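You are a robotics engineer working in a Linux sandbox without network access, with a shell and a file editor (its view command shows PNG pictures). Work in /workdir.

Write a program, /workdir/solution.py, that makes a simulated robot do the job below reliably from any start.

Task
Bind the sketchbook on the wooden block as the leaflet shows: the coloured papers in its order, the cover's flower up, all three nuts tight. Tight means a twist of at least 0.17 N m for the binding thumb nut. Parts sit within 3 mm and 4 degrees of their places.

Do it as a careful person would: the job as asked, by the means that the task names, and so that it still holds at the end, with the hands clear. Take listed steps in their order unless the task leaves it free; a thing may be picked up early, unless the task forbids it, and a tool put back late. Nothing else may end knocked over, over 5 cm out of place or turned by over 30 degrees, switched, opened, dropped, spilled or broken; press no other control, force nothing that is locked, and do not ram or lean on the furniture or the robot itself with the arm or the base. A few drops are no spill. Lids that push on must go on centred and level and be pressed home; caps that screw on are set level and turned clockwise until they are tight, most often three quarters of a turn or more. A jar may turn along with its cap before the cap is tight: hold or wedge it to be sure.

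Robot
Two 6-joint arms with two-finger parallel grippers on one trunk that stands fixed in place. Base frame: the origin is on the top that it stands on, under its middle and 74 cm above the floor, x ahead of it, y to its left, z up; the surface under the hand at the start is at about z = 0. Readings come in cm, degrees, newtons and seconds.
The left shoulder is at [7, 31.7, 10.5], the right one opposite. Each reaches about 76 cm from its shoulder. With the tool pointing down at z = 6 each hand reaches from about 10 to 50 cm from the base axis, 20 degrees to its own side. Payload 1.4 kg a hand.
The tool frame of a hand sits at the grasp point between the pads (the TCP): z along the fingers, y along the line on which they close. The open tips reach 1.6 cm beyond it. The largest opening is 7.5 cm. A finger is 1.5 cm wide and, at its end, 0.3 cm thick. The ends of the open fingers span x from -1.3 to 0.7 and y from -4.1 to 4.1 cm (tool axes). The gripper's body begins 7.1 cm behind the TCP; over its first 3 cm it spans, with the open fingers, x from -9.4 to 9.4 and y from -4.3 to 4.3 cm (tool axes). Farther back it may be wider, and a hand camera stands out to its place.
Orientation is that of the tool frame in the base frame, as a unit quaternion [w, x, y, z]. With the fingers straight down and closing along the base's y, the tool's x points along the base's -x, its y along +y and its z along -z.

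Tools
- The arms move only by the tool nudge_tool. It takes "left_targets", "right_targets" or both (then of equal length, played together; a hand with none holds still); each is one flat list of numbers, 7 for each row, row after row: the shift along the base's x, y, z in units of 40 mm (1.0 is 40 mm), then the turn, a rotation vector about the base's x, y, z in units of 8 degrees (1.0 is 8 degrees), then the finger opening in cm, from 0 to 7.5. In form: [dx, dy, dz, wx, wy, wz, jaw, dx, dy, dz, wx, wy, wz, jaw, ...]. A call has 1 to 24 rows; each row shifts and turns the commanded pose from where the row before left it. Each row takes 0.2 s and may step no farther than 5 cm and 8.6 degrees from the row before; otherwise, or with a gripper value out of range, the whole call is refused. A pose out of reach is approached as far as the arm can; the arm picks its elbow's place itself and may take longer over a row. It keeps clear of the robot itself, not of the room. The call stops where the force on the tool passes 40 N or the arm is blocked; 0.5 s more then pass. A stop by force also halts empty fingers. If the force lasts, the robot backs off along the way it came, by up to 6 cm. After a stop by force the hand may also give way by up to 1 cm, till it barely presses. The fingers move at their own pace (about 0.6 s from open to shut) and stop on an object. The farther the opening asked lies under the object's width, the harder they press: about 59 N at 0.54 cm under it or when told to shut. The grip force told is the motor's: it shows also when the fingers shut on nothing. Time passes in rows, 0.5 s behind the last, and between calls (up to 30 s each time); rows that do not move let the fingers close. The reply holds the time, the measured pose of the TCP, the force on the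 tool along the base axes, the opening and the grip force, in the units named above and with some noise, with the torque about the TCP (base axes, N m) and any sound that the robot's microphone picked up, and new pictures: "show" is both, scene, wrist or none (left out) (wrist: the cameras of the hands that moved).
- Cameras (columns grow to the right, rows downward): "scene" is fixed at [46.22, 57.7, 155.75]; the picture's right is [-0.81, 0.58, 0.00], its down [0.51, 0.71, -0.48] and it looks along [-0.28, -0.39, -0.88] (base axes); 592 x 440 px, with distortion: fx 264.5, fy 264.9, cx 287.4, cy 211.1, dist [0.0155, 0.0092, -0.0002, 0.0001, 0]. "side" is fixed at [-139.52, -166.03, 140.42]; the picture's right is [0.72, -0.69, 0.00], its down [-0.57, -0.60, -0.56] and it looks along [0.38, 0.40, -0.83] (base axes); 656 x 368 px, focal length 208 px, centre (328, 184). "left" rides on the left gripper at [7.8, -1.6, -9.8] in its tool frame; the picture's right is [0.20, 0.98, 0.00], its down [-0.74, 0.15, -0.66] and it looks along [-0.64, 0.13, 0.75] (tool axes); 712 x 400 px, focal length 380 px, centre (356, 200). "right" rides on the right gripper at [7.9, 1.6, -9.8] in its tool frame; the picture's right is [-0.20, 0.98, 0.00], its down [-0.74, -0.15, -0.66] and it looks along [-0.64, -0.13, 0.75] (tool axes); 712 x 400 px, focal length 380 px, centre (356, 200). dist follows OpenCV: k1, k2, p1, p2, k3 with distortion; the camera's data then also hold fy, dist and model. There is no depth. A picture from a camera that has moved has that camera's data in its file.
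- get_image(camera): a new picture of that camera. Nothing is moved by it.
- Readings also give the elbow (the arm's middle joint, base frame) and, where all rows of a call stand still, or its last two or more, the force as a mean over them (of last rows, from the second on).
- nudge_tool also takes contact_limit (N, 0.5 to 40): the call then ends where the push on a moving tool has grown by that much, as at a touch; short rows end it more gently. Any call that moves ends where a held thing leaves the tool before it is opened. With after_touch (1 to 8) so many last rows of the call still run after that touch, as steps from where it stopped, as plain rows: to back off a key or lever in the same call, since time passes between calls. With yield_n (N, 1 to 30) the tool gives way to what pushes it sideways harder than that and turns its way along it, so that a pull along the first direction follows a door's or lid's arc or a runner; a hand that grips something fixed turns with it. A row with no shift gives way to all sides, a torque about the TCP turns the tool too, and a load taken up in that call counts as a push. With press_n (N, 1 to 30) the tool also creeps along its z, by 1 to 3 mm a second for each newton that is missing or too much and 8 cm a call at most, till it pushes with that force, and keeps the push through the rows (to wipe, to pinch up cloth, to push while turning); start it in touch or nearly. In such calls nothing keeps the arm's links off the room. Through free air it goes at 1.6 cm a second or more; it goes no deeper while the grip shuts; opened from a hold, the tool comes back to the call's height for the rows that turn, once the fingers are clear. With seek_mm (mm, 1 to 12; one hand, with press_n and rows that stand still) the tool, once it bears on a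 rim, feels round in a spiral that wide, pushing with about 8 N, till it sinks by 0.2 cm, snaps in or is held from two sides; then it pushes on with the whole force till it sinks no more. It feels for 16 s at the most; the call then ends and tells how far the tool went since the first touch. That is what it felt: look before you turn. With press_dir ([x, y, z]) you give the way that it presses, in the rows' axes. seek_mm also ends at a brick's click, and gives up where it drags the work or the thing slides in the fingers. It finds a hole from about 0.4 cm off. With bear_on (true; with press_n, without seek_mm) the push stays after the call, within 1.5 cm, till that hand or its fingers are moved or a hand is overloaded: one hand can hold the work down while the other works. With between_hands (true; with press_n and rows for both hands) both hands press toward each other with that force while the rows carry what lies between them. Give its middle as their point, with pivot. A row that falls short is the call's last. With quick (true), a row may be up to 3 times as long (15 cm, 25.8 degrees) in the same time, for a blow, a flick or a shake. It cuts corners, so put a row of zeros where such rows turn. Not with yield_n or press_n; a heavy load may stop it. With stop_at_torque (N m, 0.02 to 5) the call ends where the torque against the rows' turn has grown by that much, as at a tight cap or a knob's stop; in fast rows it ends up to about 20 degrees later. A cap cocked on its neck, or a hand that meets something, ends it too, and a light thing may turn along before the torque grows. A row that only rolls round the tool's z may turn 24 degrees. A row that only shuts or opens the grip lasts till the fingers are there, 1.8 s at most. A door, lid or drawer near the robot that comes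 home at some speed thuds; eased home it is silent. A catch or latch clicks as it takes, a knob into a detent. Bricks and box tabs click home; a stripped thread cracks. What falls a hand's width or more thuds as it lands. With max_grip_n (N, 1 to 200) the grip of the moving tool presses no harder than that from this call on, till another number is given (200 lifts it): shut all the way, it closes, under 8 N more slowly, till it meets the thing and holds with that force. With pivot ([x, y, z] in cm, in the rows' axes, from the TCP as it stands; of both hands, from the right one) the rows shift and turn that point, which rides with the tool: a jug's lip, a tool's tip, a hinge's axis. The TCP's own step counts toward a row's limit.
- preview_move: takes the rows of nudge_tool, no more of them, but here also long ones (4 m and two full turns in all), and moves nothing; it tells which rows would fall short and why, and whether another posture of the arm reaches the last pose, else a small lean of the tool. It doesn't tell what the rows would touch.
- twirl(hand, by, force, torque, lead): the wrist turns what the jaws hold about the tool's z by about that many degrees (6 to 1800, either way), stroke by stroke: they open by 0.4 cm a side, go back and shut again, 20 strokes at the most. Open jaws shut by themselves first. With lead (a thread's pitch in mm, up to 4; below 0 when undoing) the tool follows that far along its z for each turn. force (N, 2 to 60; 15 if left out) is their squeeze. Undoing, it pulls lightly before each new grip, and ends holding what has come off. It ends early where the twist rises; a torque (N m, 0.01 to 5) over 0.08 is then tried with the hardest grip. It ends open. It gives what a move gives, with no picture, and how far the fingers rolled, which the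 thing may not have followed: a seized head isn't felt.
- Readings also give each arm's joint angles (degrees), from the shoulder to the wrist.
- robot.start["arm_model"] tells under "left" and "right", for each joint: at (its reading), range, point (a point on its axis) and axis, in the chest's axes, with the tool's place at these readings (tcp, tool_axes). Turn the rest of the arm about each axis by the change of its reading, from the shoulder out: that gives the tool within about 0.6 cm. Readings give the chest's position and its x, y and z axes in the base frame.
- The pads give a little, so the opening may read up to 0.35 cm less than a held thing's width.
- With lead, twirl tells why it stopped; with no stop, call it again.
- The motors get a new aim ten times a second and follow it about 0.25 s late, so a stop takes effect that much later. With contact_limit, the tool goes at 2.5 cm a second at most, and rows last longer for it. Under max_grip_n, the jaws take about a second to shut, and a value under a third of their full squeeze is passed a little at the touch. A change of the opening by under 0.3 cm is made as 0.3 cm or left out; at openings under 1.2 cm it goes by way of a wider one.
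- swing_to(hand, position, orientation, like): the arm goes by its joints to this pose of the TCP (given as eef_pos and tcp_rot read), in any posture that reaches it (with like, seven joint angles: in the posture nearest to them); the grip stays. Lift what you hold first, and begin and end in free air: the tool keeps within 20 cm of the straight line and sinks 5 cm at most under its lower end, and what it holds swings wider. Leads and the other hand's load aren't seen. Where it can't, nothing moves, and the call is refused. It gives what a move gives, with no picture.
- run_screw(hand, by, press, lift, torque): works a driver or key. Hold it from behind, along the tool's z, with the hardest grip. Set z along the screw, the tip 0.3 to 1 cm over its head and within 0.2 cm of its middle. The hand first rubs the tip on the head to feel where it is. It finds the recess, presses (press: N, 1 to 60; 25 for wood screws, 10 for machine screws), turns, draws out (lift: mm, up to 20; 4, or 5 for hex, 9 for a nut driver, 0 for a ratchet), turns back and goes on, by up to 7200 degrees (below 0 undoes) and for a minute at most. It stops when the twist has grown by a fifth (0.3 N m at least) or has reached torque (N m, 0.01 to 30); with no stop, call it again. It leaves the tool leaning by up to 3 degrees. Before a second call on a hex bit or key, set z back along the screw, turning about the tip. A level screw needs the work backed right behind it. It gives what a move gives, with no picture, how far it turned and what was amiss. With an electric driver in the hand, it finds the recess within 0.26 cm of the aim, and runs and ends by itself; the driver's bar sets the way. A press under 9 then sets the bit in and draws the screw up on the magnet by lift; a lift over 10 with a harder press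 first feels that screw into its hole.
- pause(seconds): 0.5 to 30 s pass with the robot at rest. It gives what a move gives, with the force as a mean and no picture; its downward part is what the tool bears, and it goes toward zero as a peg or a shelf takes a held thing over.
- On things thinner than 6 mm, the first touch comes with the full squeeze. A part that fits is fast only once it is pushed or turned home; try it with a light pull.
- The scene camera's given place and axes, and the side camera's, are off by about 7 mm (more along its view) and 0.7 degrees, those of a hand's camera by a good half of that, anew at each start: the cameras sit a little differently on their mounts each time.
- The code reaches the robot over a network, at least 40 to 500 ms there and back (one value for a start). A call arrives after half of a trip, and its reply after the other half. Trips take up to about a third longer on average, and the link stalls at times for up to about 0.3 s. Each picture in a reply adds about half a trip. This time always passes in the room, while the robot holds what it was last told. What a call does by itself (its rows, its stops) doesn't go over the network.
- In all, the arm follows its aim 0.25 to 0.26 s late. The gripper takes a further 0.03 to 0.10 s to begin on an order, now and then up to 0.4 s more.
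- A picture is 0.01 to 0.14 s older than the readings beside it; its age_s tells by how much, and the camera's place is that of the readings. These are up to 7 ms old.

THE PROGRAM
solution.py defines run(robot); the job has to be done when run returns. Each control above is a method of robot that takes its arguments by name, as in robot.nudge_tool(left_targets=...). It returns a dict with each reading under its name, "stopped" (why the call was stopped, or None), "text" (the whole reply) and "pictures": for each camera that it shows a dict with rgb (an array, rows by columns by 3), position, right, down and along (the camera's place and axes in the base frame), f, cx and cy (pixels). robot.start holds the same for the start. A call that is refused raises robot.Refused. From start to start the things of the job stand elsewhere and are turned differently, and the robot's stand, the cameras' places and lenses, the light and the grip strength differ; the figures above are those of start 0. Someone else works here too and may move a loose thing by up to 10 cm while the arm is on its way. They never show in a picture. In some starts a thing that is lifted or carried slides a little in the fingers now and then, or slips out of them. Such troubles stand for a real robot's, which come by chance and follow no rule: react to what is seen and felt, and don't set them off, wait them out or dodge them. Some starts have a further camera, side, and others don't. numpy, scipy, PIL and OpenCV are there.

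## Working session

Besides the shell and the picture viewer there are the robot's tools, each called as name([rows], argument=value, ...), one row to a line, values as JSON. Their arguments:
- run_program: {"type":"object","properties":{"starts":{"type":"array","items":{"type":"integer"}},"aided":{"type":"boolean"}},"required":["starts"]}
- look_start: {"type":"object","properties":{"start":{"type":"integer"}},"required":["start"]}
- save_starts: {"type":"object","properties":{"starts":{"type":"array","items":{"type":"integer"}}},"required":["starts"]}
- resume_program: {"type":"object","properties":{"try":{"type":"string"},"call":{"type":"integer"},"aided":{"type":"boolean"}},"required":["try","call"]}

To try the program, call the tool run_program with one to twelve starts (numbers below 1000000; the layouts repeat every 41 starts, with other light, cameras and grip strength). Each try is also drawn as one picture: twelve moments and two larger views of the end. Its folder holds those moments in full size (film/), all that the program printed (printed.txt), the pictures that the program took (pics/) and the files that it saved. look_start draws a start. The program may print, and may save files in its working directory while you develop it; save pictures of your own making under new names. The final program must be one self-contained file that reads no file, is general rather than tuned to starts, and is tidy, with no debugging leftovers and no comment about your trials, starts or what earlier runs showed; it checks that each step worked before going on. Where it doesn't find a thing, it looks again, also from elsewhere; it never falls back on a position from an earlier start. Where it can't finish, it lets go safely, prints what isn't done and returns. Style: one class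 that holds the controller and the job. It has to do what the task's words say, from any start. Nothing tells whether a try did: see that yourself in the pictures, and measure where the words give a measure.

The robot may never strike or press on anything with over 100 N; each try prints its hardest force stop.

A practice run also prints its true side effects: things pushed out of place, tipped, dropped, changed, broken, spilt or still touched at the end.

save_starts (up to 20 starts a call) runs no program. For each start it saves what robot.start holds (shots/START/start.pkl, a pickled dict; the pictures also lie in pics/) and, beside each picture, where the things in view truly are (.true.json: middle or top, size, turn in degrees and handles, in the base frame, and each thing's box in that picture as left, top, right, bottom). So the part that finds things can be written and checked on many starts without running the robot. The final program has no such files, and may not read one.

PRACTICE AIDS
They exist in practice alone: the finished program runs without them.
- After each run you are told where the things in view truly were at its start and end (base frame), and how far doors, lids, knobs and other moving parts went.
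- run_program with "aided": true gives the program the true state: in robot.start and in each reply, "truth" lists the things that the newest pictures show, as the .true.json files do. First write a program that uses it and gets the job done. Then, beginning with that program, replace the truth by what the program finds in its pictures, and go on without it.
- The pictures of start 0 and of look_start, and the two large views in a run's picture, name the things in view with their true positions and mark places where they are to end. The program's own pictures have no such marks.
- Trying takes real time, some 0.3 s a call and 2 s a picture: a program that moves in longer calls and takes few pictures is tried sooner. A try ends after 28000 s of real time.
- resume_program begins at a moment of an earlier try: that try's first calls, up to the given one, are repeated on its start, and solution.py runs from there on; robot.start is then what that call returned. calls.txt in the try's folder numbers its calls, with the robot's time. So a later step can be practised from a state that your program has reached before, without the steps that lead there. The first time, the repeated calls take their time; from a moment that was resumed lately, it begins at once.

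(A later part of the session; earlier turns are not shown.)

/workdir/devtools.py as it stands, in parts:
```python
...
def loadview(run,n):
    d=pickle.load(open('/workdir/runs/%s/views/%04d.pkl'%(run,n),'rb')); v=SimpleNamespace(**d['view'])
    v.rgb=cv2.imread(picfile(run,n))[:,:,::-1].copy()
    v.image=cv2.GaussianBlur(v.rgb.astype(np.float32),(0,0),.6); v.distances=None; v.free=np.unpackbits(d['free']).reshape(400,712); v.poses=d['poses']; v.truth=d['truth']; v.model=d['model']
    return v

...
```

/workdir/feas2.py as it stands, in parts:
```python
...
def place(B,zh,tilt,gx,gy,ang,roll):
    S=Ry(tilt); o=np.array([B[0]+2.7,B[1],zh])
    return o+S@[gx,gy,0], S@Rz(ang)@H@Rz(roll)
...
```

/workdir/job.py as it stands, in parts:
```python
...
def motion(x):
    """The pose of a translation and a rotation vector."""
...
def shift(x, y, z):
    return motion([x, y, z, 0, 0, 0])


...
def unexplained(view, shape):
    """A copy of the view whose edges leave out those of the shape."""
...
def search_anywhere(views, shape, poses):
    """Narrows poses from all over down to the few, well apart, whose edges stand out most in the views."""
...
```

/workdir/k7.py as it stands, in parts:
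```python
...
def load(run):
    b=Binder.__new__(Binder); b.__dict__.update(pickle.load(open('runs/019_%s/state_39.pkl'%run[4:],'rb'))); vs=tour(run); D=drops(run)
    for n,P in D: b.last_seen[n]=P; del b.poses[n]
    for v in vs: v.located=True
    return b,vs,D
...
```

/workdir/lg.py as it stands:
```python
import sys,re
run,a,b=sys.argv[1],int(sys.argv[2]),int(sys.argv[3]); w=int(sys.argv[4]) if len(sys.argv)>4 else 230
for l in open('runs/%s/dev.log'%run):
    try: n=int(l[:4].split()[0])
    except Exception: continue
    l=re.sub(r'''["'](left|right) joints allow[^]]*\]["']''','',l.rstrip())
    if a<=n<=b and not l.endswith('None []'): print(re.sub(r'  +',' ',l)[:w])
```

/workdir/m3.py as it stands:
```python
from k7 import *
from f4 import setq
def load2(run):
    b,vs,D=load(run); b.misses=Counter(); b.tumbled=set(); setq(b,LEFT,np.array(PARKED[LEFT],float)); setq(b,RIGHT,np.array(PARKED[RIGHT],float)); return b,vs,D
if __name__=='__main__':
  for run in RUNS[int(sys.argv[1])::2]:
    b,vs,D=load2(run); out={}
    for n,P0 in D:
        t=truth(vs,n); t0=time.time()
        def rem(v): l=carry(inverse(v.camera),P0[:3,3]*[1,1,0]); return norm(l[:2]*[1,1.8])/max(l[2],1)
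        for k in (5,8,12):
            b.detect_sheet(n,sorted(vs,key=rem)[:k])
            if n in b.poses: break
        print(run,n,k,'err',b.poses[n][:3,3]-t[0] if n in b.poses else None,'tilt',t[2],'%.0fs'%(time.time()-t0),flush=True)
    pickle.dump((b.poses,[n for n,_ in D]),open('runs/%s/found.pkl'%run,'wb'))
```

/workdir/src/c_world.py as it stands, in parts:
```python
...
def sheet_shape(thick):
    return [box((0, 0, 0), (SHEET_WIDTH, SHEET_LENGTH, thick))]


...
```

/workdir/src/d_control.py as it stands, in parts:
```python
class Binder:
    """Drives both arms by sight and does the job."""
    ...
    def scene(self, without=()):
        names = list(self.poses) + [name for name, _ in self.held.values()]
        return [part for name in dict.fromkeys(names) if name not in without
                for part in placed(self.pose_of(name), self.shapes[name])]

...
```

run_program(starts=[82,83,84,85,87,88,89,90,91,92,93], aided=true)

```text
start 82: the program ran to its end; ended at 138 s after 56 calls; force stops 0; side effects: none; picture: runs/021_start82/film.png
truly, at the start (base frame, cm): post bar middle [28.8, 58.7, 3.5], turned 89.0 degrees; back cover middle [37.8, 8.5, 6.8], turned 90.0 degrees; white paper block middle [41.8, 59.5, 6.8], turned 90.0 degrees; yellow paper block middle [45.8, 8.5, 6.8], turned 90.0 degrees; blue paper block middle [33.8, 8.5, 6.8], turned 90.0 degrees; green paper block middle [37.8, 59.5, 6.8], turned 90.0 degrees; brown paper block middle [41.8, 8.5, 6.8], turned 90.0 degrees; front cover middle [33.8, 59.5, 6.8], turned 90.0 degrees; spine strip middle [25.5, 7.0, 2.2], turned -90.0 degrees; binding thumb nut middle [25.2, 31.2, 1.5], turned 41.0 degrees; binding thumb nut middle [42.0, 47.4,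 1.5], turned 100.0 degrees; yellow t-shirt middle [43.7, -21.0, 2.2], its own corners (two of the hem, then the upper outer ends) [[38.7, -23.3, 0.3], [44.1, -20.4, 0.2], [46.9, -27.2, 0.1], [39.3, -9.5, 0.1]], the middle of its top edge [48.2, -17.5, 0.2], 22% lying open; bookbinding board middle [35.0, 34.0, 2.0], turned -90.0 degrees; binding block middle [41.0, 34.0, 3.4], turned -90.0 degrees
truly, at the end (base frame, cm): post bar middle [28.8, 58.7, 3.5], turned 89.0 degrees; back cover middle [37.8, 8.5, 6.8], turned 90.0 degrees; white paper block middle [41.8, 59.5, 6.8], turned 90.0 degrees; yellow paper block middle [45.8, 8.5, 6.8], turned 90.0 degrees; pink paper block middle [45.8, 59.5, 6.8], turned 90.0 degrees; blue paper block middle [33.8, 8.5, 6.8], turned 90.0 degrees; green paper block middle [37.8, 59.5, 6.8], turned 90.0 degrees; front cover middle [22.4, 59.4, 1.2], turned 91.0 degrees; spine strip middle [25.5, 7.0, 2.2], turned -90.0 degrees; binding thumb nut middle [42.0, 47.4, 1.5], turned 100.0 degrees; yellow t-shirt middle [43.7, -21.0, 2.2], its own corners (two of the hem, then the upper outer ends) [[38.7, -23.3, 0.3], [44.1, -20.4, 0.2], [46.9, -27.2, 0.1], [39.3, -9.5, 0.1]], the middle of its top edge [48.2, -17.5, 0.2], 22% lying open; binding block middle [41.0, 34.0, 3.4], turned -90.0 degrees; bookbinding board middle [35.0, 34.0, 2.0], turned -90.0 degrees; bookbinding leaflet middle [61.7, 38.0, 13.3], turned -90.0 degrees
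Trouble: test drop.
Trouble: there is no way to grasp the front cover.
Trouble: there is no way to grasp the front cover.
Trouble: there is no way to grasp the front cover.
front cover FAILED Failed('there is no way to grasp the front cover')
t 137.4

start 83: the program ran to its end; ended at 756 s after 272 calls; force stops 0; side effects: none; picture: runs/021_start83/film.png
truly, at the start (base frame, cm): post bar middle [20.2, 69.0, 3.5], turned 166.0 degrees; back cover middle [37.8, 8.5, 6.8], turned 90.0 degrees; white paper block middle [41.8, 59.5, 6.8], turned 90.0 degrees; yellow paper block middle [45.8, 8.5, 6.8], turned 90.0 degrees; pink paper block middle [45.8, 59.5, 6.8], turned 90.0 degrees; blue paper block middle [33.8, 8.5, 6.8], turned 90.0 degrees; green paper block middle [37.8, 59.5, 6.8], turned 90.0 degrees; brown paper block middle [41.8, 8.5, 6.8], turned 90.0 degrees; front cover middle [33.8, 59.5, 6.8], turned 90.0 degrees; spine strip middle [25.5, 7.0, 2.2], turned -90.0 degrees; binding thumb nut middle [26.2, 50.6, 1.5], turned 126.0 degrees; binding thumb nut middle [24.6, 28.3, 1.5], turned -171.0 degrees; binding thumb nut middle [21.3, 7.2, 1.5], turned 18.0 degrees; yellow t-shirt middle [43.7, -21.0, 2.2], its own corners (two of the hem, then the upper outer ends) [[38.7, -23.3, 0.3], [44.1, -20.4, 0.2], [46.9, -27.2, 0.1], [39.3, -9.5, 0.1]], the middle of its top edge [48.2, -17.5, 0.2], 22% lying open; bookbinding board middle [35.0, 34.0, 2.0], turned -90.0 degrees; binding block middle [41.0, 34.0, 3.4], turned -90.0 degrees
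truly, at the end (base frame, cm): post bar middle [20.2, 69.0, 3.5], turned 166.0 degrees; back cover middle [49.0, 17.6, 5.1], turned -89.0 degrees; white paper block middle [41.8, 59.5, 6.8], turned 90.0 degrees; yellow paper block middle [45.7, 8.5, 6.8], turned 90.0 degrees; pink paper block middle [45.8, 59.5, 6.8], turned 90.0 degrees; blue paper block middle [33.8, 8.5, 6.8], turned 90.0 degrees; green paper block middle [37.8, 59.5, 6.8], turned 90.0 degrees; brown paper block middle [41.8, 8.5, 6.8], turned 90.0 degrees; front cover middle [33.8, 59.5, 6.8], turned 90.0 degrees; spine strip middle [25.5, 7.0, 2.2], turned -90.0 degrees; binding thumb nut middle [24.6, 28.3, 1.5], turned -171.0 degrees; binding thumb nut middle [21.3, 7.2, 1.5], turned 18.0 degrees; yellow t-shirt middle [43.7, -21.0, 2.2], its own corners (two of the hem, then the upper outer ends) [[38.7, -23.3, 0.3], [44.1, -20.4, 0.2], [46.9, -27.2, 0.1], [39.3, -9.5, 0.1]], the middle of its top edge [48.2, -17.5, 0.2], 22% lying open; bookbinding board middle [35.0, 34.0, 2.0], turned -90.0 degrees; binding block middle [41.0, 34.0, 3.4], turned -90.0 degrees
Trouble: test drop.
Trouble: the back cover was not found.
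back cover fetched in 381s way round True  truth [-2.  -0.1 15.9] y-90 t1
Trouble: the back cover was not found.
Trouble: the back cover was not found.
Trouble: the back cover was not found.
Trouble: the back cover was not found.
back cover FAILED Failed('the back cover was not found')
t 755.4

start 84: the program ran to its end; ended at 263 s after 142 calls; force stops 0; side effects: leaves white is still touched; picture: runs/021_start84/film.png
truly, at the start (base frame, cm): post bar middle [22.2, 66.4, 3.5], turned -132.0 degrees; back cover middle [37.8, 8.5, 6.8], turned 90.0 degrees; white paper block middle [41.8, 59.5, 6.8], turned 90.0 degrees; yellow paper block middle [45.8, 8.5, 6.8], turned 90.0 degrees; pink paper block middle [45.8, 59.5, 6.8], turned 90.0 degrees; blue paper block middle [33.8, 8.5, 6.8], turned 90.0 degrees; green paper block middle [37.8, 59.5, 6.8], turned 90.0 degrees; brown paper block middle [41.8, 8.5, 6.8], turned 90.0 degrees; front cover middle [33.8, 59.5, 6.8], turned 90.0 degrees; spine strip middle [25.5, 7.0, 2.2], turned -90.0 degrees; yellow t-shirt middle [43.7, -21.0, 2.2], its own corners (two of the hem, then the upper outer ends) [[38.7, -23.3, 0.3], [44.1, -20.4, 0.2], [46.9, -27.2, 0.1], [39.3, -9.5, 0.1]], the middle of its top edge [48.2, -17.5, 0.2], 22% lying open; bookbinding board middle [35.0, 34.0, 2.0], turned -90.0 degrees; binding block middle [41.0, 34.0, 3.4], turned -90.0 degrees
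truly, at the end (base frame, cm): back cover middle [37.8, 8.5, 6.8], turned 90.0 degrees; white paper block middle [39.2, 33.8, 16.0], turned -91.0 degrees; yellow paper block middle [45.8, 8.5, 6.8], turned 90.0 degrees; pink paper block middle [45.8, 59.5, 6.8], turned 90.0 degrees; blue paper block middle [33.8, 8.5, 6.8], turned 90.0 degrees; green paper block middle [37.8, 59.5, 6.8], turned 90.0 degrees; brown paper block middle [41.8, 8.5, 6.8], turned 90.0 degrees; front cover middle [33.8, 59.5, 6.8], turned 90.0 degrees; binding thumb nut middle [29.8, 21.0, 1.5], turned -48.0 degrees; binding thumb nut middle [20.2, 29.0, 1.5], turned 28.0 degrees; binding thumb nut middle [26.8, 33.8, 1.5], turned -8.0 degrees; binding block middle [41.0, 34.0, 3.4], turned -90.0 degrees; bookbinding board middle [35.0, 34.0, 2.0], turned -90.0 degrees; bookbinding leaflet middle [61.5, 40.1, 13.3], turned -90.0 degrees; paint box middle [33.8, 29.0, -16.3], turned -90.0 degrees; paint kit board middle [41.0, 29.0, -17.4], turned -90.0 degrees
Trouble: test drop.
white paper fetched in 118s way round True  truth [-2.2  0.2 16.1] y-86 t0
white paper fetched in 125s way round True  truth [-1.8 -0.2 16. ] y-91 t0
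t 262.4

start 85: the program ran to its end; ended at 379 s after 193 calls; force stops 0; side effects: leaves yellow is still touched; picture: runs/021_start85/film.png
truly, at the start (base frame, cm): post bar middle [31.4, 40.9, 3.5], turned 99.0 degrees; back cover middle [37.8, 8.5, 6.8], turned 90.0 degrees; white paper block middle [41.8, 59.5, 6.8], turned 90.0 degrees; yellow paper block middle [45.8, 8.5, 6.8], turned 90.0 degrees; pink paper block middle [45.8, 59.5, 6.8], turned 90.0 degrees; blue paper block middle [33.8, 8.5, 6.8], turned 90.0 degrees; green paper block middle [37.8, 59.5, 6.8], turned 90.0 degrees; brown paper block middle [41.8, 8.5, 6.8], turned 90.0 degrees; front cover middle [33.8, 59.5, 6.8], turned 90.0 degrees; spine strip middle [25.5, 7.0, 2.2], turned -90.0 degrees; binding thumb nut middle [25.8, 30.0, 1.5], turned 78.0 degrees; yellow t-shirt middle [43.7, -21.0, 2.2], its own corners (two of the hem, then the upper outer ends) [[38.7, -23.3, 0.3], [44.1, -20.4, 0.2], [46.9, -27.2, 0.1], [39.3, -9.5, 0.1]], the middle of its top edge [48.2, -17.5, 0.2], 22% lying open; bookbinding board middle [35.0, 34.0, 2.0], turned -90.0 degrees; binding block middle [41.0, 34.0, 3.4], turned -90.0 degrees
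truly, at the end (base frame, cm): post bar middle [31.4, 40.9, 3.5], turned 99.0 degrees; back cover middle [37.8, 8.5, 6.8], turned 90.0 degrees; white paper block middle [41.8, 59.5, 6.8], turned 90.0 degrees; yellow paper block middle [39.2, 33.8, 15.7], turned 90.0 degrees; pink paper block middle [45.8, 59.5, 6.8], turned 90.0 degrees; blue paper block middle [33.8, 8.5, 6.8], turned 90.0 degrees; green paper block middle [37.8, 59.5, 6.8], turned 90.0 degrees; brown paper block middle [41.8, 7.8, 6.8], turned 90.0 degrees; front cover middle [33.8, 59.5, 6.8], turned 90.0 degrees; spine strip middle [25.5, 7.0, 2.2], turned -90.0 degrees; binding thumb nut middle [23.4, 24.0, 1.5], turned -109.0 degrees; binding thumb nut middle [25.8, 30.0, 1.5], turned 78.0 degrees; binding block middle [41.0, 34.0, 3.4], turned -90.0 degrees; bookbinding board middle [35.0, 34.0, 2.0], turned -90.0 degrees; bookbinding leaflet middle [62.2, 34.0, 13.3], turned -89.0 degrees
Trouble: test drop.
Trouble: the yellow paper did not come with the left hand.
yellow paper fetched in 206s way round True  truth [-2.   0.1 16. ] y90 t180
yellow paper fetched in 153s way round True  truth [-1.8 -0.2 15.7] y90 t179
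t 378.6

start 87: the program ran to its end; ended at 336 s after 147 calls; force stops 0; side effects: leaves blue is still touched; picture: runs/021_start87/film.png
truly, at the start (base frame, cm): post bar middle [18.6, 64.2, 3.3], turned -36.0 degrees; back cover middle [37.8, 8.5, 6.8], turned 90.0 degrees; white paper block middle [41.8, 59.5, 6.8], turned 90.0 degrees; yellow paper block middle [45.8, 8.5, 6.8], turned 90.0 degrees; pink paper block middle [45.8, 59.5, 6.8], turned 90.0 degrees; blue paper block middle [33.8, 8.5, 6.8], turned 90.0 degrees; green paper block middle [37.8, 59.5, 6.8], turned 90.0 degrees; brown paper block middle [41.8, 8.5, 6.8], turned 90.0 degrees; front cover middle [33.8, 59.5, 6.8], turned 90.0 degrees; spine strip middle [25.5, 7.0, 2.2], turned -90.0 degrees; yellow t-shirt middle [43.7, -21.0, 2.2], its own corners (two of the hem, then the upper outer ends) [[38.7, -23.3, 0.3], [44.1, -20.4, 0.2], [46.9, -27.2, 0.1], [39.3, -9.5, 0.1]], the middle of its top edge [48.2, -17.5, 0.2], 22% lying open; bookbinding board middle [35.0, 34.0, 2.0], turned -90.0 degrees; binding block middle [41.0, 34.0, 3.4], turned -90.0 degrees
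truly, at the end (base frame, cm): post bar middle [18.6, 64.2, 3.3], turned -36.0 degrees; back cover middle [37.8, 8.5, 6.8], turned 90.0 degrees; white paper block middle [41.8, 59.5, 6.8], turned 90.0 degrees; yellow paper block middle [45.8, 8.5, 6.8], turned 90.0 degrees; pink paper block middle [45.8, 59.5, 6.8], turned 90.0 degrees; blue paper block middle [38.6, 34.2, 15.9], turned 90.0 degrees; green paper block middle [37.8, 59.5, 6.8], turned 90.0 degrees; brown paper block middle [41.8, 8.5, 6.8], turned 90.0 degrees; front cover middle [33.8, 59.5, 6.8], turned 90.0 degrees; spine strip middle [25.3, 7.0, 2.2], turned -94.0 degrees; binding thumb nut middle [43.7, 47.5, 1.5], turned -46.0 degrees; binding thumb nut middle [23.0, 27.6, 1.5], turned -102.0 degrees; binding block middle [41.0, 34.0, 3.4], turned -90.0 degrees; bookbinding board middle [35.0, 34.0, 2.0], turned -90.0 degrees; bookbinding leaflet middle [61.7, 26.1, 13.3], turned -90.0 degrees
Trouble: test drop.
blue paper fetched in 136s way round True  truth [-2.5  0.1 15.9] y90 t179
Trouble: the blue paper was not found.
blue paper fetched in 178s way round True  truth [-2.4  0.2 15.9] y90 t179
t 335.4

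start 88: the program ran to its end; ended at 687 s after 281 calls; force stops 0; side effects: leaves green is still touched; picture: runs/021_start88/film.png
truly, at the start (base frame, cm): post bar middle [31.1, 59.3, 3.5], turned 93.0 degrees; back cover middle [37.8, 8.5, 6.8], turned 90.0 degrees; white paper block middle [41.8, 59.5, 6.8], turned 90.0 degrees; yellow paper block middle [45.8, 8.5, 6.8], turned 90.0 degrees; pink paper block middle [45.8, 59.5, 6.8], turned 90.0 degrees; blue paper block middle [33.8, 8.5, 6.8], turned 90.0 degrees; green paper block middle [37.8, 59.5, 6.8], turned 90.0 degrees; brown paper block middle [41.8, 8.5, 6.8], turned 90.0 degrees; front cover middle [33.8, 59.5, 6.8], turned 90.0 degrees; spine strip middle [25.5, 7.0, 2.2], turned -90.0 degrees; binding thumb nut middle [19.1, 39.4, 0.8], turned 113.0 degrees; yellow t-shirt middle [43.7, -21.0, 2.2], its own corners (two of the hem, then the upper outer ends) [[38.7, -23.3, 0.3], [44.1, -20.4, 0.2], [46.9, -27.2, 0.1], [39.3, -9.5, 0.1]], the middle of its top edge [48.2, -17.5, 0.2], 22% lying open; bookbinding board middle [35.0, 34.0, 2.0], turned -90.0 degrees; binding block middle [41.0, 34.0, 3.4], turned -90.0 degrees
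truly, at the end (base frame, cm): post bar middle [31.0, 59.3, 3.5], turned 93.0 degrees; back cover middle [37.8, 8.5, 6.8], turned 90.0 degrees; white paper block middle [41.7, 59.5, 6.8], turned 90.0 degrees; yellow paper block middle [45.8, 8.5, 6.8], turned 90.0 degrees; pink paper block middle [45.7, 59.5, 6.8], turned 90.0 degrees; blue paper block middle [33.8, 8.5, 6.8], turned 90.0 degrees; green paper block middle [39.0, 33.8, 15.6], turned 90.0 degrees; brown paper block middle [41.8, 8.5, 6.8], turned 90.0 degrees; front cover middle [33.7, 59.9, 6.8], turned 90.0 degrees; spine strip middle [25.5, 7.0, 2.2], turned -90.0 degrees; binding thumb nut middle [39.0, 70.1, 1.5], turned -145.0 degrees; binding block middle [41.0, 34.0, 3.4], turned -90.0 degrees; bookbinding board middle [35.0, 34.0, 2.0], turned -90.0 degrees; bookbinding leaflet middle [61.8, 33.9, 13.3], turned -90.0 degrees
Trouble: test drop.
Trouble: the green paper was not found.
Trouble: the green paper did not come with the left hand.
green paper fetched in 382s way round True  truth [-2.1  0.1 15.8] y90 t179
Trouble: the green paper was not found.
green paper fetched in 282s way round True  truth [-2.  -0.2 15.6] y90 t179
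t 686.3

start 89: the program ran to its end; ended at 169 s after 80 calls; force stops 1, the hardest at 40 N; side effects: none; picture: runs/021_start89/film.png
truly, at the start (base frame, cm): post bar middle [26.6, 65.7, 3.5], turned 45.0 degrees; back cover middle [37.8, 8.5, 6.8], turned 90.0 degrees; white paper block middle [41.8, 59.5, 6.8], turned 90.0 degrees; yellow paper block middle [45.8, 8.5, 6.8], turned 90.0 degrees; pink paper block middle [45.8, 59.5, 6.8], turned 90.0 degrees; blue paper block middle [33.8, 8.5, 6.8], turned 90.0 degrees; green paper block middle [37.8, 59.5, 6.8], turned 90.0 degrees; brown paper block middle [41.8, 8.5, 6.8], turned 90.0 degrees; front cover middle [33.8, 59.5, 6.8], turned 90.0 degrees; spine strip middle [25.5, 7.0, 2.2], turned -90.0 degrees; binding thumb nut middle [16.0, 42.6, 0.6], turned -145.0 degrees; binding thumb nut middle [25.8, 32.3, 1.5], turned -97.0 degrees; yellow t-shirt middle [43.7, -21.0, 2.2], its own corners (two of the hem, then the upper outer ends) [[38.7, -23.3, 0.3], [44.1, -20.4, 0.2], [46.9, -27.2, 0.1], [39.3, -9.5, 0.1]], the middle of its top edge [48.2, -17.5, 0.2], 22% lying open; bookbinding board middle [35.0, 34.0, 2.0], turned -90.0 degrees; binding block middle [41.0, 34.0, 3.4], turned -90.0 degrees
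truly, at the end (base frame, cm): post bar middle [26.6, 65.6, 3.5], turned 45.0 degrees; back cover middle [37.6, 8.4, 6.8], turned 90.0 degrees; white paper block middle [41.8, 59.4, 6.8], turned 90.0 degrees; yellow paper block middle [45.7, 8.4, 6.8], turned 90.0 degrees; pink paper block middle [45.8, 59.4, 6.8], turned 90.0 degrees; blue paper block middle [33.8, 8.4, 6.8], turned 90.0 degrees; green paper block middle [37.8, 59.4, 6.8], turned 90.0 degrees; brown paper block middle [39.1, 14.9, 8.7], turned 126.0 degrees; front cover middle [33.8, 59.4, 6.8], turned 90.0 degrees; spine strip middle [25.5, 6.9, 2.2], turned -90.0 degrees; binding block middle [41.0, 33.9, 3.4], turned -90.0 degrees; bookbinding board middle [35.0, 33.9, 2.0], turned -90.0 degrees; bookbinding leaflet middle [62.4, 35.6, 13.3], turned -90.0 degrees; yellow t-shirt middle [43.7, -21.0, 2.2], its own corners (two of the hem, then the upper outer ends) [[38.7, -23.3, 0.3], [44.1, -20.4, 0.2], [46.9, -27.2, 0.1], [39.3, -9.5, 0.1]], the middle of its top edge [48.2, -17.5, 0.2], 22% lying open
Trouble: test drop.
Trouble: the left arm was stopped: stopped in row 1 (left hand): the force on the tool passed its limit at 40 N (the readings are from after the stop); the commanded pose is now the measured one.
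Trouble: the brown paper did not come with the left hand.
Trouble: the brown paper did not come with the left hand.
brown paper FAILED Failed('the brown paper did not come with the left hand')
t 169.2

start 90: the program ran to its end; ended at 325 s after 157 calls; force stops 0; side effects: cover front is still touched; picture: runs/021_start90/film.png
truly, at the start (base frame, cm): post bar middle [26.0, 30.9, 3.5], turned 157.0 degrees; back cover middle [37.8, 8.5, 6.8], turned 90.0 degrees; white paper block middle [41.8, 59.5, 6.8], turned 90.0 degrees; pink paper block middle [45.8, 59.5, 6.8], turned 90.0 degrees; blue paper block middle [33.8, 8.5, 6.8], turned 90.0 degrees; green paper block middle [37.8, 59.5, 6.8], turned 90.0 degrees; brown paper block middle [41.8, 8.5, 6.8], turned 90.0 degrees; front cover middle [33.8, 59.5, 6.8], turned 90.0 degrees; spine strip middle [25.5, 7.0, 2.2], turned -90.0 degrees; binding thumb nut middle [34.2, 48.0, 1.5], turned -139.0 degrees; binding thumb nut middle [32.2, 40.3, 1.5], turned -124.0 degrees; yellow t-shirt middle [43.7, -21.0, 2.2], its own corners (two of the hem, then the upper outer ends) [[38.7, -23.3, 0.3], [44.1, -20.4, 0.2], [46.9, -27.2, 0.1], [39.3, -9.5, 0.1]], the middle of its top edge [48.2, -17.5, 0.2], 22% lying open; bookbinding board middle [35.0, 34.0, 2.0], turned -90.0 degrees; binding block middle [41.0, 34.0, 3.4], turned -90.0 degrees
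truly, at the end (base frame, cm): post bar middle [26.0, 30.9, 3.5], turned 157.0 degrees; back cover middle [37.8, 8.5, 6.8], turned 90.0 degrees; white paper block middle [41.8, 59.5, 6.8], turned 90.0 degrees; yellow paper block middle [45.8, 8.5, 6.8], turned 90.0 degrees; pink paper block middle [45.8, 59.5, 6.8], turned 90.0 degrees; blue paper block middle [33.8, 8.5, 6.8], turned 90.0 degrees; green paper block middle [37.8, 59.5, 6.8], turned 90.0 degrees; brown paper block middle [41.8, 8.5, 6.8], turned 90.0 degrees; front cover middle [39.1, 33.7, 16.2], turned -91.0 degrees; spine strip middle [25.5, 7.0, 2.2], turned -90.0 degrees; binding thumb nut middle [34.2, 48.0, 1.5], turned -139.0 degrees; binding block middle [41.0, 34.0, 3.4], turned -90.0 degrees; bookbinding board middle [35.0, 34.0, 2.0], turned -90.0 degrees; bookbinding leaflet middle [62.0, 34.0, 13.3], turned -90.0 degrees
Trouble: test drop.
front cover fetched in 142s way round True  truth [-1.9 -0.1 15.9] y-90 t0
front cover fetched in 162s way round True  truth [-1.9 -0.4 16.2] y-91 t1
t 324.4

start 91: the program ran to its end; ended at 413 s after 188 calls; force stops 0; side effects: none; picture: runs/021_start91/film.png
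truly, at the start (base frame, cm): post bar middle [25.1, 68.5, 3.5], turned 92.0 degrees; back cover middle [37.8, 8.5, 6.8], turned 90.0 degrees; white paper block middle [41.8, 59.5, 6.8], turned 90.0 degrees; yellow paper block middle [45.8, 8.5, 6.8], turned 90.0 degrees; pink paper block middle [45.8, 59.5, 6.8], turned 90.0 degrees; blue paper block middle [33.8, 8.5, 6.8], turned 90.0 degrees; green paper block middle [37.8, 59.5, 6.8], turned 90.0 degrees; brown paper block middle [41.8, 8.5, 6.8], turned 90.0 degrees; front cover middle [33.8, 59.5, 6.8], turned 90.0 degrees; spine strip middle [25.5, 7.0, 2.2], turned -90.0 degrees; binding thumb nut middle [20.4, 59.4, 1.5], turned 145.0 degrees; binding thumb nut middle [19.3, 41.8, 1.0], turned 106.0 degrees; binding thumb nut middle [30.6, 45.0, 1.5], turned 63.0 degrees; yellow t-shirt middle [43.7, -21.0, 2.2], its own corners (two of the hem, then the upper outer ends) [[38.7, -23.3, 0.3], [44.1, -20.4, 0.2], [46.9, -27.2, 0.1], [39.3, -9.5, 0.1]], the middle of its top edge [48.2, -17.5, 0.2], 22% lying open; bookbinding board middle [35.0, 34.0, 2.0], turned -90.0 degrees; binding block middle [41.0, 34.0, 3.4], turned -90.0 degrees
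truly, at the end (base frame, cm): post bar middle [25.1, 68.5, 3.5], turned 92.0 degrees; back cover middle [37.8, 8.5, 6.8], turned 90.0 degrees; white paper block middle [41.8, 59.5, 6.8], turned 90.0 degrees; yellow paper block middle [45.8, 8.5, 6.8], turned 90.0 degrees; pink paper block middle [45.8, 59.5, 6.8], turned 90.0 degrees; blue paper block middle [33.8, 8.5, 6.8], turned 90.0 degrees; green paper block middle [37.8, 59.5, 6.8], turned 90.0 degrees; brown paper block middle [56.0, 2.2, 0.7], turned 84.0 degrees; front cover middle [33.8, 59.5, 6.8], turned 90.0 degrees; spine strip middle [25.5, 7.0, 2.2], turned -90.0 degrees; binding thumb nut middle [20.4, 59.4, 1.5], turned 145.0 degrees; binding thumb nut middle [19.3, 41.8, 1.0], turned 106.0 degrees; binding thumb nut middle [30.6, 45.0, 1.5], turned 63.0 degrees; yellow t-shirt middle [43.7, -21.0, 2.2], its own corners (two of the hem, then the upper outer ends) [[38.7, -23.3, 0.3], [44.1, -20.4, 0.2], [46.9, -27.2, 0.1], [39.3, -9.5, 0.1]], the middle of its top edge [48.2, -17.5, 0.2], 22% lying open; bookbinding board middle [35.0, 34.0, 2.0], turned -90.0 degrees; binding block middle [41.0, 34.0, 3.4], turned -90.0 degrees
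Trouble: test drop.
brown paper fetched in 182s way round True  truth [-1.9 -0.2 16.3] y90 t180
Trouble: there is no way to grasp the brown paper.
Trouble: there is no way to grasp the brown paper.
Trouble: the brown paper was not found.
Trouble: the brown paper was not found.
brown paper FAILED Failed('the brown paper was not found')
t 412.4

start 92: the program ran to its end; ended at 294 s after 110 calls; force stops 0; side effects: none; picture: runs/021_start92/film.png
truly, at the start (base frame, cm): post bar middle [27.1, 47.3, 3.5], turned -8.0 degrees; back cover middle [37.8, 13.5, 6.8], turned 90.0 degrees; white paper block middle [41.8, 64.5, 6.8], turned 90.0 degrees; yellow paper block middle [45.8, 13.5, 6.8], turned 90.0 degrees; pink paper block middle [45.8, 64.5, 6.8], turned 90.0 degrees; blue paper block middle [33.8, 13.5, 6.8], turned 90.0 degrees; green paper block middle [37.8, 64.5, 6.8], turned 90.0 degrees; brown paper block middle [41.8, 13.5, 6.8], turned 90.0 degrees; front cover middle [33.8, 64.5, 6.8], turned 90.0 degrees; spine strip middle [25.5, 12.0, 2.2], turned -90.0 degrees; binding thumb nut middle [26.8, 63.3, 1.5], turned -127.0 degrees; yellow t-shirt middle [43.7, -16.0, 2.2], its own corners (two of the hem, then the upper outer ends) [[38.7, -18.3, 0.3], [44.1, -15.4, 0.2], [46.9, -22.2, 0.1], [39.3, -4.5, 0.1]], the middle of its top edge [48.2, -12.5, 0.2], 22% lying open; bookbinding board middle [35.0, 39.0, 2.0], turned -90.0 degrees; binding block middle [41.0, 39.0, 3.4], turned -90.0 degrees
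truly, at the end (base frame, cm): post bar middle [27.1, 47.3, 3.5], turned -8.0 degrees; back cover middle [37.8, 13.5, 6.8], turned 90.0 degrees; white paper block middle [41.8, 64.5, 6.8], turned 90.0 degrees; yellow paper block middle [45.8, 13.5, 6.8], turned 90.0 degrees; pink paper block middle [45.8, 64.5, 6.8], turned 90.0 degrees; blue paper block middle [33.8, 13.5, 6.8], turned 90.0 degrees; green paper block middle [35.2, 64.3, 9.5], turned 90.0 degrees; brown paper block middle [41.8, 13.5, 6.8], turned 90.0 degrees; front cover middle [33.6, 64.5, 6.8], turned 90.0 degrees; spine strip middle [25.5, 12.0, 2.2], turned -90.0 degrees; binding thumb nut middle [26.8, 63.3, 1.5], turned -127.0 degrees; binding block middle [41.0, 39.0, 3.4], turned -90.0 degrees; bookbinding board middle [35.0, 39.0, 2.0], turned -90.0 degrees; yellow t-shirt middle [43.7, -16.0, 2.2], its own corners (two of the hem, then the upper outer ends) [[38.7, -18.3, 0.3], [44.1, -15.4, 0.2], [46.9, -22.2, 0.1], [39.3, -4.5, 0.1]], the middle of its top edge [48.2, -12.5, 0.2], 22% lying open; bookbinding leaflet middle [61.7, 41.0, 13.3], turned -91.0 degrees
Trouble: test drop.
Trouble: the green paper was not found.
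Trouble: the green paper was not found.
Trouble: the green paper did not come with the left hand.
green paper FAILED Failed('the green paper did not come with the left hand')
t 293.6

start 93: the program ran to its end; ended at 226 s after 116 calls; force stops 0; side effects: leaves blue is still touched; picture: runs/021_start93/film.png
truly, at the start (base frame, cm): post bar middle [22.7, 55.9, 3.5], turned 95.0 degrees; back cover middle [37.8, 8.5, 6.8], turned 90.0 degrees; white paper block middle [41.8, 59.5, 6.8], turned 90.0 degrees; yellow paper block middle [45.8, 8.5, 6.8], turned 90.0 degrees; pink paper block middle [45.8, 59.5, 6.8], turned 90.0 degrees; blue paper block middle [33.8, 8.5, 6.8], turned 90.0 degrees; green paper block middle [37.8, 59.5, 6.8], turned 90.0 degrees; brown paper block middle [41.8, 8.5, 6.8], turned 90.0 degrees; front cover middle [33.8, 59.5, 6.8], turned 90.0 degrees; spine strip middle [25.5, 7.0, 2.2], turned -90.0 degrees; binding thumb nut middle [27.2, 39.2, 1.5], turned -33.0 degrees; binding thumb nut middle [21.6, 35.7, 1.5], turned 157.0 degrees; yellow t-shirt middle [43.7, -21.0, 2.2], its own corners (two of the hem, then the upper outer ends) [[38.7, -23.3, 0.3], [44.1, -20.4, 0.2], [46.9, -27.2, 0.1], [39.3, -9.5, 0.1]], the middle of its top edge [48.2, -17.5, 0.2], 22% lying open; bookbinding board middle [35.0, 34.0, 2.0], turned -90.0 degrees; binding block middle [41.0, 34.0, 3.4], turned -90.0 degrees
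truly, at the end (base frame, cm): post bar middle [22.7, 55.9, 3.5], turned 95.0 degrees; back cover middle [37.8, 8.5, 6.8], turned 90.0 degrees; white paper block middle [41.8, 59.5, 6.8], turned 90.0 degrees; yellow paper block middle [45.8, 8.4, 6.8], turned 90.0 degrees; pink paper block middle [45.8, 59.5, 6.8], turned 90.0 degrees; blue paper block middle [38.8, 34.1, 16.0], turned -90.0 degrees; green paper block middle [37.8, 59.5, 6.8], turned 90.0 degrees; brown paper block middle [41.8, 8.5, 6.8], turned 90.0 degrees; front cover middle [33.8, 59.5, 6.8], turned 90.0 degrees; spine strip middle [25.2, 7.0, 2.2], turned -89.0 degrees; binding thumb nut middle [21.6, 35.7, 1.5], turned 157.0 degrees; binding block middle [41.0, 34.0, 3.4], turned -90.0 degrees; bookbinding board middle [35.0, 34.0, 2.0], turned -90.0 degrees; bookbinding leaflet middle [62.2, 35.9, 13.3], turned -90.0 degrees
Trouble: test drop.
blue paper fetched in 104s way round True  truth [-2.1  0.2 15.8] y90 t179
blue paper fetched in 103s way round True  truth [-2.2  0.1 16. ] y-90 t0
t 225.8
```

```bash
cd /workdir; for r in 82 83 85 87 88 89 91 92; do echo == $r; grep -E "DROP|detect|PINCH|TROUBLE|BOARD|!!" runs/021_start$r/dev.log | grep -v "None \[\]" | grep -v "test drop"| sed 's/  */ /g' | cut -c1-150 | awk '{k=$2 $3 $4 $7} !($2=="detect" && $7=="None" && seen[k]++>1)' | head -16; done
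```

```text
== 82
 14 DROP front cover 4.2 [-7.06 25.49 14.90 | -127.03 0.02 127.43]
 30 detect front cover 5 5s [-18.61 25.37 1.18 | 4.30 -0.00 -179.26] truth [-18.6 25.4 1.2] y91 t177
 30 TROUBLE there is no way to grasp the front cover
 43 detect front cover 5 4s [-18.62 25.36 1.19 | 0.22 -2.95 0.66] truth [-18.6 25.4 1.2] y91 t177
 43 TROUBLE there is no way to grasp the front cover
 56 detect front cover 5 5s [-18.62 25.36 1.19 | 0.24 -2.80 0.68] truth [-18.6 25.4 1.2] y91 t177
 56 TROUBLE there is no way to grasp the front cover
== 83
 14 DROP back cover 9.7 [2.45 -25.53 22.20 | 1.48 44.65 3.61]
 30 detect back cover 5 5s None truth [ 5.7 -15.4 6.7] y99 t102
 36 detect back cover 8 6s None truth [ 5.7 -15.4 6.7] y99 t102
 46 TROUBLE the back cover was not found
 64 detect back cover 8 6s [5.73 -15.48 6.73 | -6.29 77.05 7.69] truth [ 5.7 -15.4 6.7] y99 t102
 64 PINCH 2.2 (-4.6 5.2 a0 f1) pitch 0
152 DROP back cover R [4.48 -16.93 19.55 | -5.41 9.83 11.65]
185 TROUBLE the back cover was not found
214 TROUBLE the back cover was not found
243 TROUBLE the back cover was not found
272 TROUBLE the back cover was not found
== 85
 13 DROP yellow paper 4.5 [4.34 -25.37 14.64 | 0.20 83.55 0.34]
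 28 detect yellow paper 5 5s [2.55 -25.18 9.08 | -0.27 -113.33 0.21] truth [ 2.5 -25.2 9.1] y90 t113
 28 PINCH 2.2 (5.4 5.2 a180 f1) pitch 0
 40 !! nudge_tool stopped in row 2 (left hand): the force on the tool changed by as much as was asked; the commanded pose now lies on the row's line, 
 44 TROUBLE the yellow paper did not come with the left hand
 56 detect yellow paper 5 5s [2.52 -25.14 9.22 | -0.05 66.28 -0.13] truth [ 2.5 -25.1 9.2] y90 t114
 56 PINCH 2.2 (-5.4 5.2 a0 f0) pitch 0
118 DROP yellow paper R [1.45 -24.30 20.74 | -5.68 9.60 11.69]
134 detect yellow paper 5 5s [6.86 -22.05 3.93 | 11.06 -148.17 9.82] truth [ 6.9 -22. 3.9] y100 t148
134 PINCH 2.6 (4.6 6.7 a-165 f0) pitch 20
== 87
 14 DROP blue paper 4.8 [-7.02 -25.37 14.80 | 0.09 89.24 0.24]
 28 detect blue paper 5 4s [-14.27 -25.08 3.26 | -18.02 5.43 178.54] truth [-14.2 -25.1 3.2] y89 t168
 28 PINCH 2.6 (-1.7 -6.1 a105 f1) pitch 20
 70 DROP blue paper R [-0.13 -21.00 20.77 | -5.18 9.53 11.89]
 86 detect blue paper 5 4s None truth [ 2. -19.1 13. ] y117 t180
 93 detect blue paper 8 5s None truth [ 2. -19.1 13. ] y117 t180
103 TROUBLE the blue paper was not found
115 detect blue paper 5 4s [1.94 -19.13 12.99 | 175.10 41.34 0.31] truth [ 2. -19.1 13. ] y117 t180
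115 PINCH 2.2 (4.5 -6.1 a75 f0) pitch 0
== 88
 14 DROP green paper 3.7 [-3.06 25.38 12.85 | -127.48 0.41 126.99]
 31 detect green paper 5 4s None truth [-5.5 25.4 9.1] y90 t114
 37 detect green paper 8 6s None truth [-5.5 25.4 9.1] y90 t114
 46 TROUBLE the green paper was not found
 60 detect green paper 5 5s [-5.51 25.42 9.10 | -0.00 -113.82 0.02] truth [-5.5 25.4 9.1] y90 t114
 60 PINCH 2.2 (4.8 -6.3 a120 f0) pitch 0
 70 !! nudge_tool stopped in row 2 (left hand): the force on the tool changed by as much as was asked; the commanded pose now lies on the row's line, 
 74 TROUBLE the green paper did not come with the left hand
103 detect green paper 12 9s [-5.54 25.53 9.22 | -151.14 -0.03 97.59] truth [-5.6 25.5 9.2] y90 t114
103 PINCH 2.2 (-5.0 -0.9 a-45 f0) pitch 0
160 DROP green paper R [2.72 -13.61 21.88 | -5.93 10.24 12.51]
192 TROUBLE the green paper was not found
220 detect green paper 12 9s [8.06 -14.66 5.16 | -0.35 58.24 0.78] truth [ 8. -14.7 5.2] y91 t122
220 PINCH 2.2 (-4.6 4.9 a-15 f0) pitch 0
== 89
 14 DROP brown paper 6.4 [-0.68 -25.46 18.57 | 0.39 79.20 0.14]
 15 !! nudge_tool None ['heard: thud']
 29 detect brown paper 5 5s [1.11 -18.96 8.08 | 145.78 29.69 72.15] truth [ 1.1 -19. 8. ] y102 t54
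 29 PINCH 2.6 (5.0 -0.8 a135 f1) pitch 20
 40 !! nudge_tool stopped in row 1 (left hand): the force on the tool passed its limit at 40 N (the readings are from after the stop); the commanded p
 40 TROUBLE the left arm was stopped: stopped in row 1 (left hand): the force on the tool passed its limit at 40 N (the readings are from after the st
 41 PINCH 2.6 (3.5 -6.3 a120 f0) pitch 28
 54 TROUBLE the brown paper did not come with the left hand
 66 detect brown paper 5 5s [1.10 -21.15 8.50 | 69.65 -28.24 -150.92] truth [ 0.9 -21.2 8.6] y91 t54
 66 PINCH 2.6 (-4.9 -6.3 a60 f1) pitch 36
 80 TROUBLE the brown paper did not come with the left hand
== 91
 15 DROP brown paper 9.8 [5.06 -25.39 22.58 | 2.57 43.41 4.07]
 16 !! nudge_tool None ['heard: thud']
 31 detect brown paper 5 4s [7.99 -16.27 5.25 | -78.86 -6.88 -147.88] truth [ 8. -16.3 5.2] y103 t124
 31 PINCH 2.2 (4.6 -5.3 a180 f0) pitch 0
104 DROP brown paper R [3.37 -29.79 20.80 | -6.00 9.89 12.33]
120 detect brown paper 5 5s [15.01 -31.82 0.78 | 6.47 0.34 173.36] truth [ 15. -31.8 0.7] y84 t4
120 TROUBLE there is no way to grasp the brown paper
132 detect brown paper 5 4s [15.05 -31.85 0.71 | -10.02 -175.67 0.67] truth [ 15. -31.8 0.7] y84 t4
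132 TROUBLE there is no way to grasp the brown paper
144 detect brown paper 5 4s None truth [ 15. -31.8 0.7] y84 t4
150 detect brown paper 8 7s None truth [ 15. -31.8 0.7] y84 t4
160 TROUBLE the brown paper was not found
188 TROUBLE the brown paper was not found
== 92
 12 DROP green paper 7.6 [-4.11 25.34 20.34 | 135.00 -0.09 -118.53]
 13 !! nudge_tool None ['heard: thud']
 28 detect green paper 5 4s None truth [-5.7 25.2 9.4] y90 t113
 34 detect green paper 8 6s None truth [-5.7 25.2 9.4] y90 t113
 44 TROUBLE the green paper was not found
 73 TROUBLE the green paper was not found
 92 detect green paper 8 6s [-5.71 25.21 9.46 | 0.11 66.75 0.04] truth [-5.7 25.2 9.4] y90 t113
 92 PINCH 2.2 (-4.6 -6.7 a15 f1) pitch 0
106 !! nudge_tool stopped in row 1 (left hand): the force on the tool changed by as much as was asked; the commanded pose now lies on the row's line, 
110 TROUBLE the green paper did not come with the left hand
```

```bash
cd /workdir; python3 lg.py 021_start89 29 54 175; echo; python3 lg.py 021_start85 33 40 175;  python3 lg.py 021_start88 66 70 175; python3 lg.py 021_start92 102 106 175; ls runs/021_start89/ov | head -20 | tr '\n' ' '
```

```text
 29 locate left 0.89 394 [-0.05 0.03 0.03 | 0.03 -0.03 0.06]
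 29 detect brown paper 5 5s [1.11 -18.96 8.08 | 145.78 29.69 72.15] truth [ 1.1 -19. 8. ] y102 t54
 29 PINCH 2.6 (5.0 -0.8 a135 f1) pitch 20
 30 jaws left 2.6 F[ 1. 0. -0.] T[ 0. -0.01 -0.02] w2.60 g 0.0
 30 route left 1 vias to [ 15. 31. 93. 80. -63. -92.] 0.1s
 33 locate left 0.87 465 [0.16 -0.14 -0.04 | -0.02 -0.19 -0.34]
 33 sight brown paper 0.98 157 at [1.08 -18.98 7.98 | 145.76 29.53 72.24] d [-0.03 -0.02 -0.10 | 0.05 -0.08 -0.08] truth [ 1.1 -19. 8. ] y102 t54
 35 line left [ 3.3 -13.32 12.76] err [0.06 -0.01 0.06 | -0.30 0.19 0.18] F[ 0. 2. -1.] T[ 0. -0.04 -0.03] w2.60 room 17
 36 locate left 0.81 406 [0.06 0.21 -0.06 | 0.01 0.11 0.30]
 36 sight brown paper 0.99 176 at [1.06 -19.00 7.96 | 145.66 29.07 71.93] d [-0.02 -0.02 -0.02 | -0.16 0.07 -0.42] truth [ 1.1 -19. 8. ] y102 t54
 40 !! nudge_tool stopped in row 1 (left hand): the force on the tool passed its limit at 40 N (the readings are from after the stop); the commanded pose is now the measured o
 40 TROUBLE the left arm was stopped: stopped in row 1 (left hand): the force on the tool passed its limit at 40 N (the readings are from after the stop); the commanded pose i
 41 PINCH 2.6 (3.5 -6.3 a120 f0) pitch 28
 42 jaws left 2.6 F[-0. 0. -1.] T[-0.05 -0.04 0. ] w2.60 g 0.0
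 42 route left 1 vias to [ 20. 23. 102. 64. -73. 69.] 0.1s
 45 locate left 0.60 130 [0.16 0.09 -0.07 | -0.17 -0.02 -0.39]
 45 sight brown paper 0.55 69 at [0.91 -19.19 7.65 | 144.21 31.00 70.78] d [-0.14 -0.19 -0.30 | -1.99 0.21 0.68] truth [ 0.9 -20.9 8.6] y91 t56
 47 line left [ 0.54 -9.23 8.45] err [0.02 -0.01 0.01 | -0.06 -0.26 -0.04] F[ 1. 1. -0.] T[0.02 0. 0. ] w2.60 room 13
 48 locate left 0.58 87 NO [-0.11 -0.07 0.06 | 0.16 0.05 0.34]
 48 sight brown paper 0.57 62 at [0.75 -19.33 7.65 | 142.92 32.57 68.99] d [-0.16 -0.14 -0.01 | -2.11 0.59 0.32] truth [ 0.9 -20.9 8.6] y91 t56
 50 line left [ 1.28 -12.41 7.29] err [0.01 -0.04 0.09 | -0.14 -0.02 0.11] F[0. 0. 1.] T[ 0.05 0. -0.01] w2.60 room 12
 51 line left [ -4.98 -13.31 11.94] err [-0.01 -0.03 -0.25 | -0.04 0.49 0.32] F[ 1. 1. -0.] T[ 0.03 -0.01 0.01] w2.60 room 12
 52 jaws left 0 F[0. 1. 0.] T[0.01 0. 0.04] w0.00 g 39.6
 53 jaws left 2.6 F[-0. 1. -0.] T[0.02 0.01 0. ] w2.60 g 0.0
 54 step left [-1.60 5.09 1.33 | 0.00 0.00 0.00] went [-1.55 5.03 1.42 | -0.49 -0.36 -0.70] F[-1. -2. -1.] T[-0.02 -0.03 0.03] w2.60
 54 TROUBLE the brown paper did not come with the left hand

 35 line left [ -0.91 -19.9 17.07] err [0.04 -0.02 -0.03 | -0.08 -0.06 0.00] F[ 0. -2. 1.] T[0.02 0.01 0.01] w2.18 room 27
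 36 locate left 0.84 543 [-0.02 -0.03 -0.04 | -0.06 0.04 -0.02]
 36 sight yellow paper 0.99 199 at [2.53 -25.21 9.16 | -0.61 -113.49 0.43] d [-0.02 0.00 0.03 | -0.15 -0.02 -0.13] truth [ 2.5 -25.2 9.1] y90 t113
 38 line left [ 0.4 -19.9 14.06] err [-0.04 0.01 -0.10 | 0.03 0.26 0.13] F[-2. 1. -1.] T[-0.01 -0.01 0.01] w2.18 room 33
 39 jaws left 0 F[-2. -0. 5.] T[-0.04 0.32 0.14] w0.92 g 53.9
 40 !! nudge_tool stopped in row 2 (left hand): the force on the tool changed by as much as was asked; the commanded pose now lies on the row's line, as far along as the tool 
 40 through left 9 err [3.01 -0.06 -14.86 | -0.33 14.66 -0.09] F[ 1. -1. 4.] T[-0.22 0.1 -0.06] w0.90 g 54.3
 66 line left [-8.14 16.32 15.06] err [0.07 0.01 -0.01 | 0.14 -0.07 -0.18] F[ 1. 1. -1.] T[-0.04 -0.03 0. ] w2.20 room 41
 67 locate left 0.87 241 [0.03 -0.01 -0.06 | 0.06 0.09 0.05]
 67 sight green paper 1.00 111 at [-5.51 25.43 9.06 | -0.12 -113.58 0.07] d [0.00 0.00 -0.01 | 0.08 0.17 -0.01] truth [-5.5 25.4 9.1] y90 t114
 68 line left [-7.46 19.17 13.52] err [-0.09 -0.03 0.05 | -0.09 -0.08 0.26] F[-0. -0. 1.] T[-0.04 0.03 0.05] w2.20 room 41
 69 jaws left 0 F[-1. -2. 2.] T[-0.07 0.24 0.13] w0.72 g 54.2
 70 !! nudge_tool stopped in row 2 (left hand): the force on the tool changed by as much as was asked; the commanded pose now lies on the row's line, as far along as the tool 
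 70 through left 9 err [0.01 -0.15 -15.94 | -0.61 0.13 -0.24] F[ 2. -1. 2.] T[-0.2 0.16 0.01] w0.68 g 54.0
104 line left [-7.53 18.43 13.66] err [-0.03 0.14 -0.05 | -0.07 -0.20 0.22] F[-1. -1. -1.] T[-0.03 -0.01 0.01] w2.15 room 40
105 jaws left 0 F[-1. -0. 1.] T[ 0.01 0.31 -0.14] w0.85 g 55.7
106 !! nudge_tool stopped in row 1 (left hand): the force on the tool changed by as much as was asked; the commanded pose now lies on the row's line, as far along as the tool 
106 through left 9 err [2.42 0.13 -15.26 | 0.25 12.73 0.01] F[3. 0. 3.] T[ 0.06 0.45 -0.03] w0.85 g 54.0
0009_brown_paper.jpg 0033_brown_paper.jpg 0036_brown_paper.jpg 0045_brown_paper.jpg 0048_brown_paper.jpg 0069_brown_paper.jpg 0071_brown_paper.jpg 
```

```bash
cd /workdir; cat > m8.py <<'E'
from m3 import *
import re
def cases():
    out=[]
    for r in (83,84,85,87,88,89,90,91,92,93):
        run='021_start%d'%r; L=open('runs/%s/dev.log'%run).read().split('\n'); ns=sorted(int(f[:4]) for f in os.listdir('runs/%s/views'%run))
        for i,l in enumerate(L):
            if 'DROP' in l:
                n=' '.join(l.split('DROP ')[1].split()[:2]); k=int(l.split()[0]); P=[float(t) for t in l.split('[')[1].split()[:3]]
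                d=[x for x in L[i:] if 'detect '+n in x][0]; t=[float(x) for x in d.split('truth [')[1].split(']')[0].split()]
                out.append((run,n,np.array(P),np.array(t),[m for m in ns if m>k][:5]))
    return out
def prep(c):
    run,n,P,t,ns=c; b=Binder.__new__(Binder); b.__dict__.update(pickle.load(open('runs/019_%s/state_39.pkl'%run[4:],'rb'))); b.misses=Counter(); b.tumbled=set()
    vs=[loadview(run,m) for m in ns]; b.poses={k:v for k,v in vs[0].poses.items()}; b.last_seen[n]=shift(*P)
    for v in vs: v.located=True
    return b,vs
def mix(place,count,rnd,frac):
    poses=motion(np.c_[np.zeros((count,3)),Rotation.random(count,rnd).as_rotvec()])
    poses[:,:2,3]=rnd.normal(place[:2],7,(count,2)); k=int(count*frac)
    poses[:k]=motion(np.c_[rnd.normal(place*[1,1,0],(6,3,0),(k,3)),rnd.normal(0,.1,(k,3))])@motion(rnd.uniform(0,np.pi,(k,1))*[0,0,0,0,1,0])
    poses[:,2,3]=np.abs(poses[:,2,:2])@[5.9,7.4]+rnd.uniform(0,4.5,count); poses[::8,2,3]+=rnd.uniform(0,9,len(poses[::8])); return poses
if __name__=='__main__':
  for c in cases()[int(sys.argv[1])::2]:
    b,vs=prep(c); fr=[unexplained(v,b.scene()) for v in vs]; res=[]
    for frac in (0,.2):
        r=''
        for seed in range(3):
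            P=search_anywhere(fr,sheet_shape(0),mix(c[2],300000,np.random.default_rng(seed),frac)); e=[norm(p[:3,3]-c[3]) for p in P]; r+=str(np.argmin(e)) if min(e)<.7 else '-'
        res.append(r)
    print(c[0][-2:],c[1],c[3],res,flush=True)
E
(python3 m8.py 0 > o0.txt 2>&1 &  python3 m8.py 1 > o1.txt 2>&1; wait); cat o0.txt o1.txt
```

```text
83 back cover [  5.7 -15.4   6.7] ['---', '---']
84 white paper [ 0.8 25.5  6.8] ['000', '110']
85 yellow paper [  2.5 -25.2   9.1] ['000', '000']
87 blue paper [-14.2 -25.1   3.2] ['000', '000']
88 green paper [-5.5 25.4  9.1] ['-0-', '0-1']
89 brown paper [  1.1 -19.    8. ] ['000', '000']
90 front cover [ -2.3 -11.9   9.6] ['000', '000']
91 brown paper [ 15.  -31.8   0.7] ['0-0', '000']
93 blue paper [-13.9 -25.3   3.2] ['000', '000']
83 back cover [  8.  -16.4   5.1] ['---', '---']
84 white paper [  0.7 -12.5  10. ] ['000', '000']
85 yellow paper [  6.9 -22.    3.9] ['000', '000']
87 blue paper [  2.  -19.1  13. ] ['000', '002']
88 green paper [  8.  -14.7   5.2] ['---', '0-0']
90 front cover [-4.6 25.5  9.4] ['000', '000']
91 brown paper [  8.  -16.3   5.2] ['000', '000']
92 green paper [-5.7 25.2  9.4] ['010', '-00']
93 blue paper [  2.7 -14.8   7.4] ['000', '000']
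```

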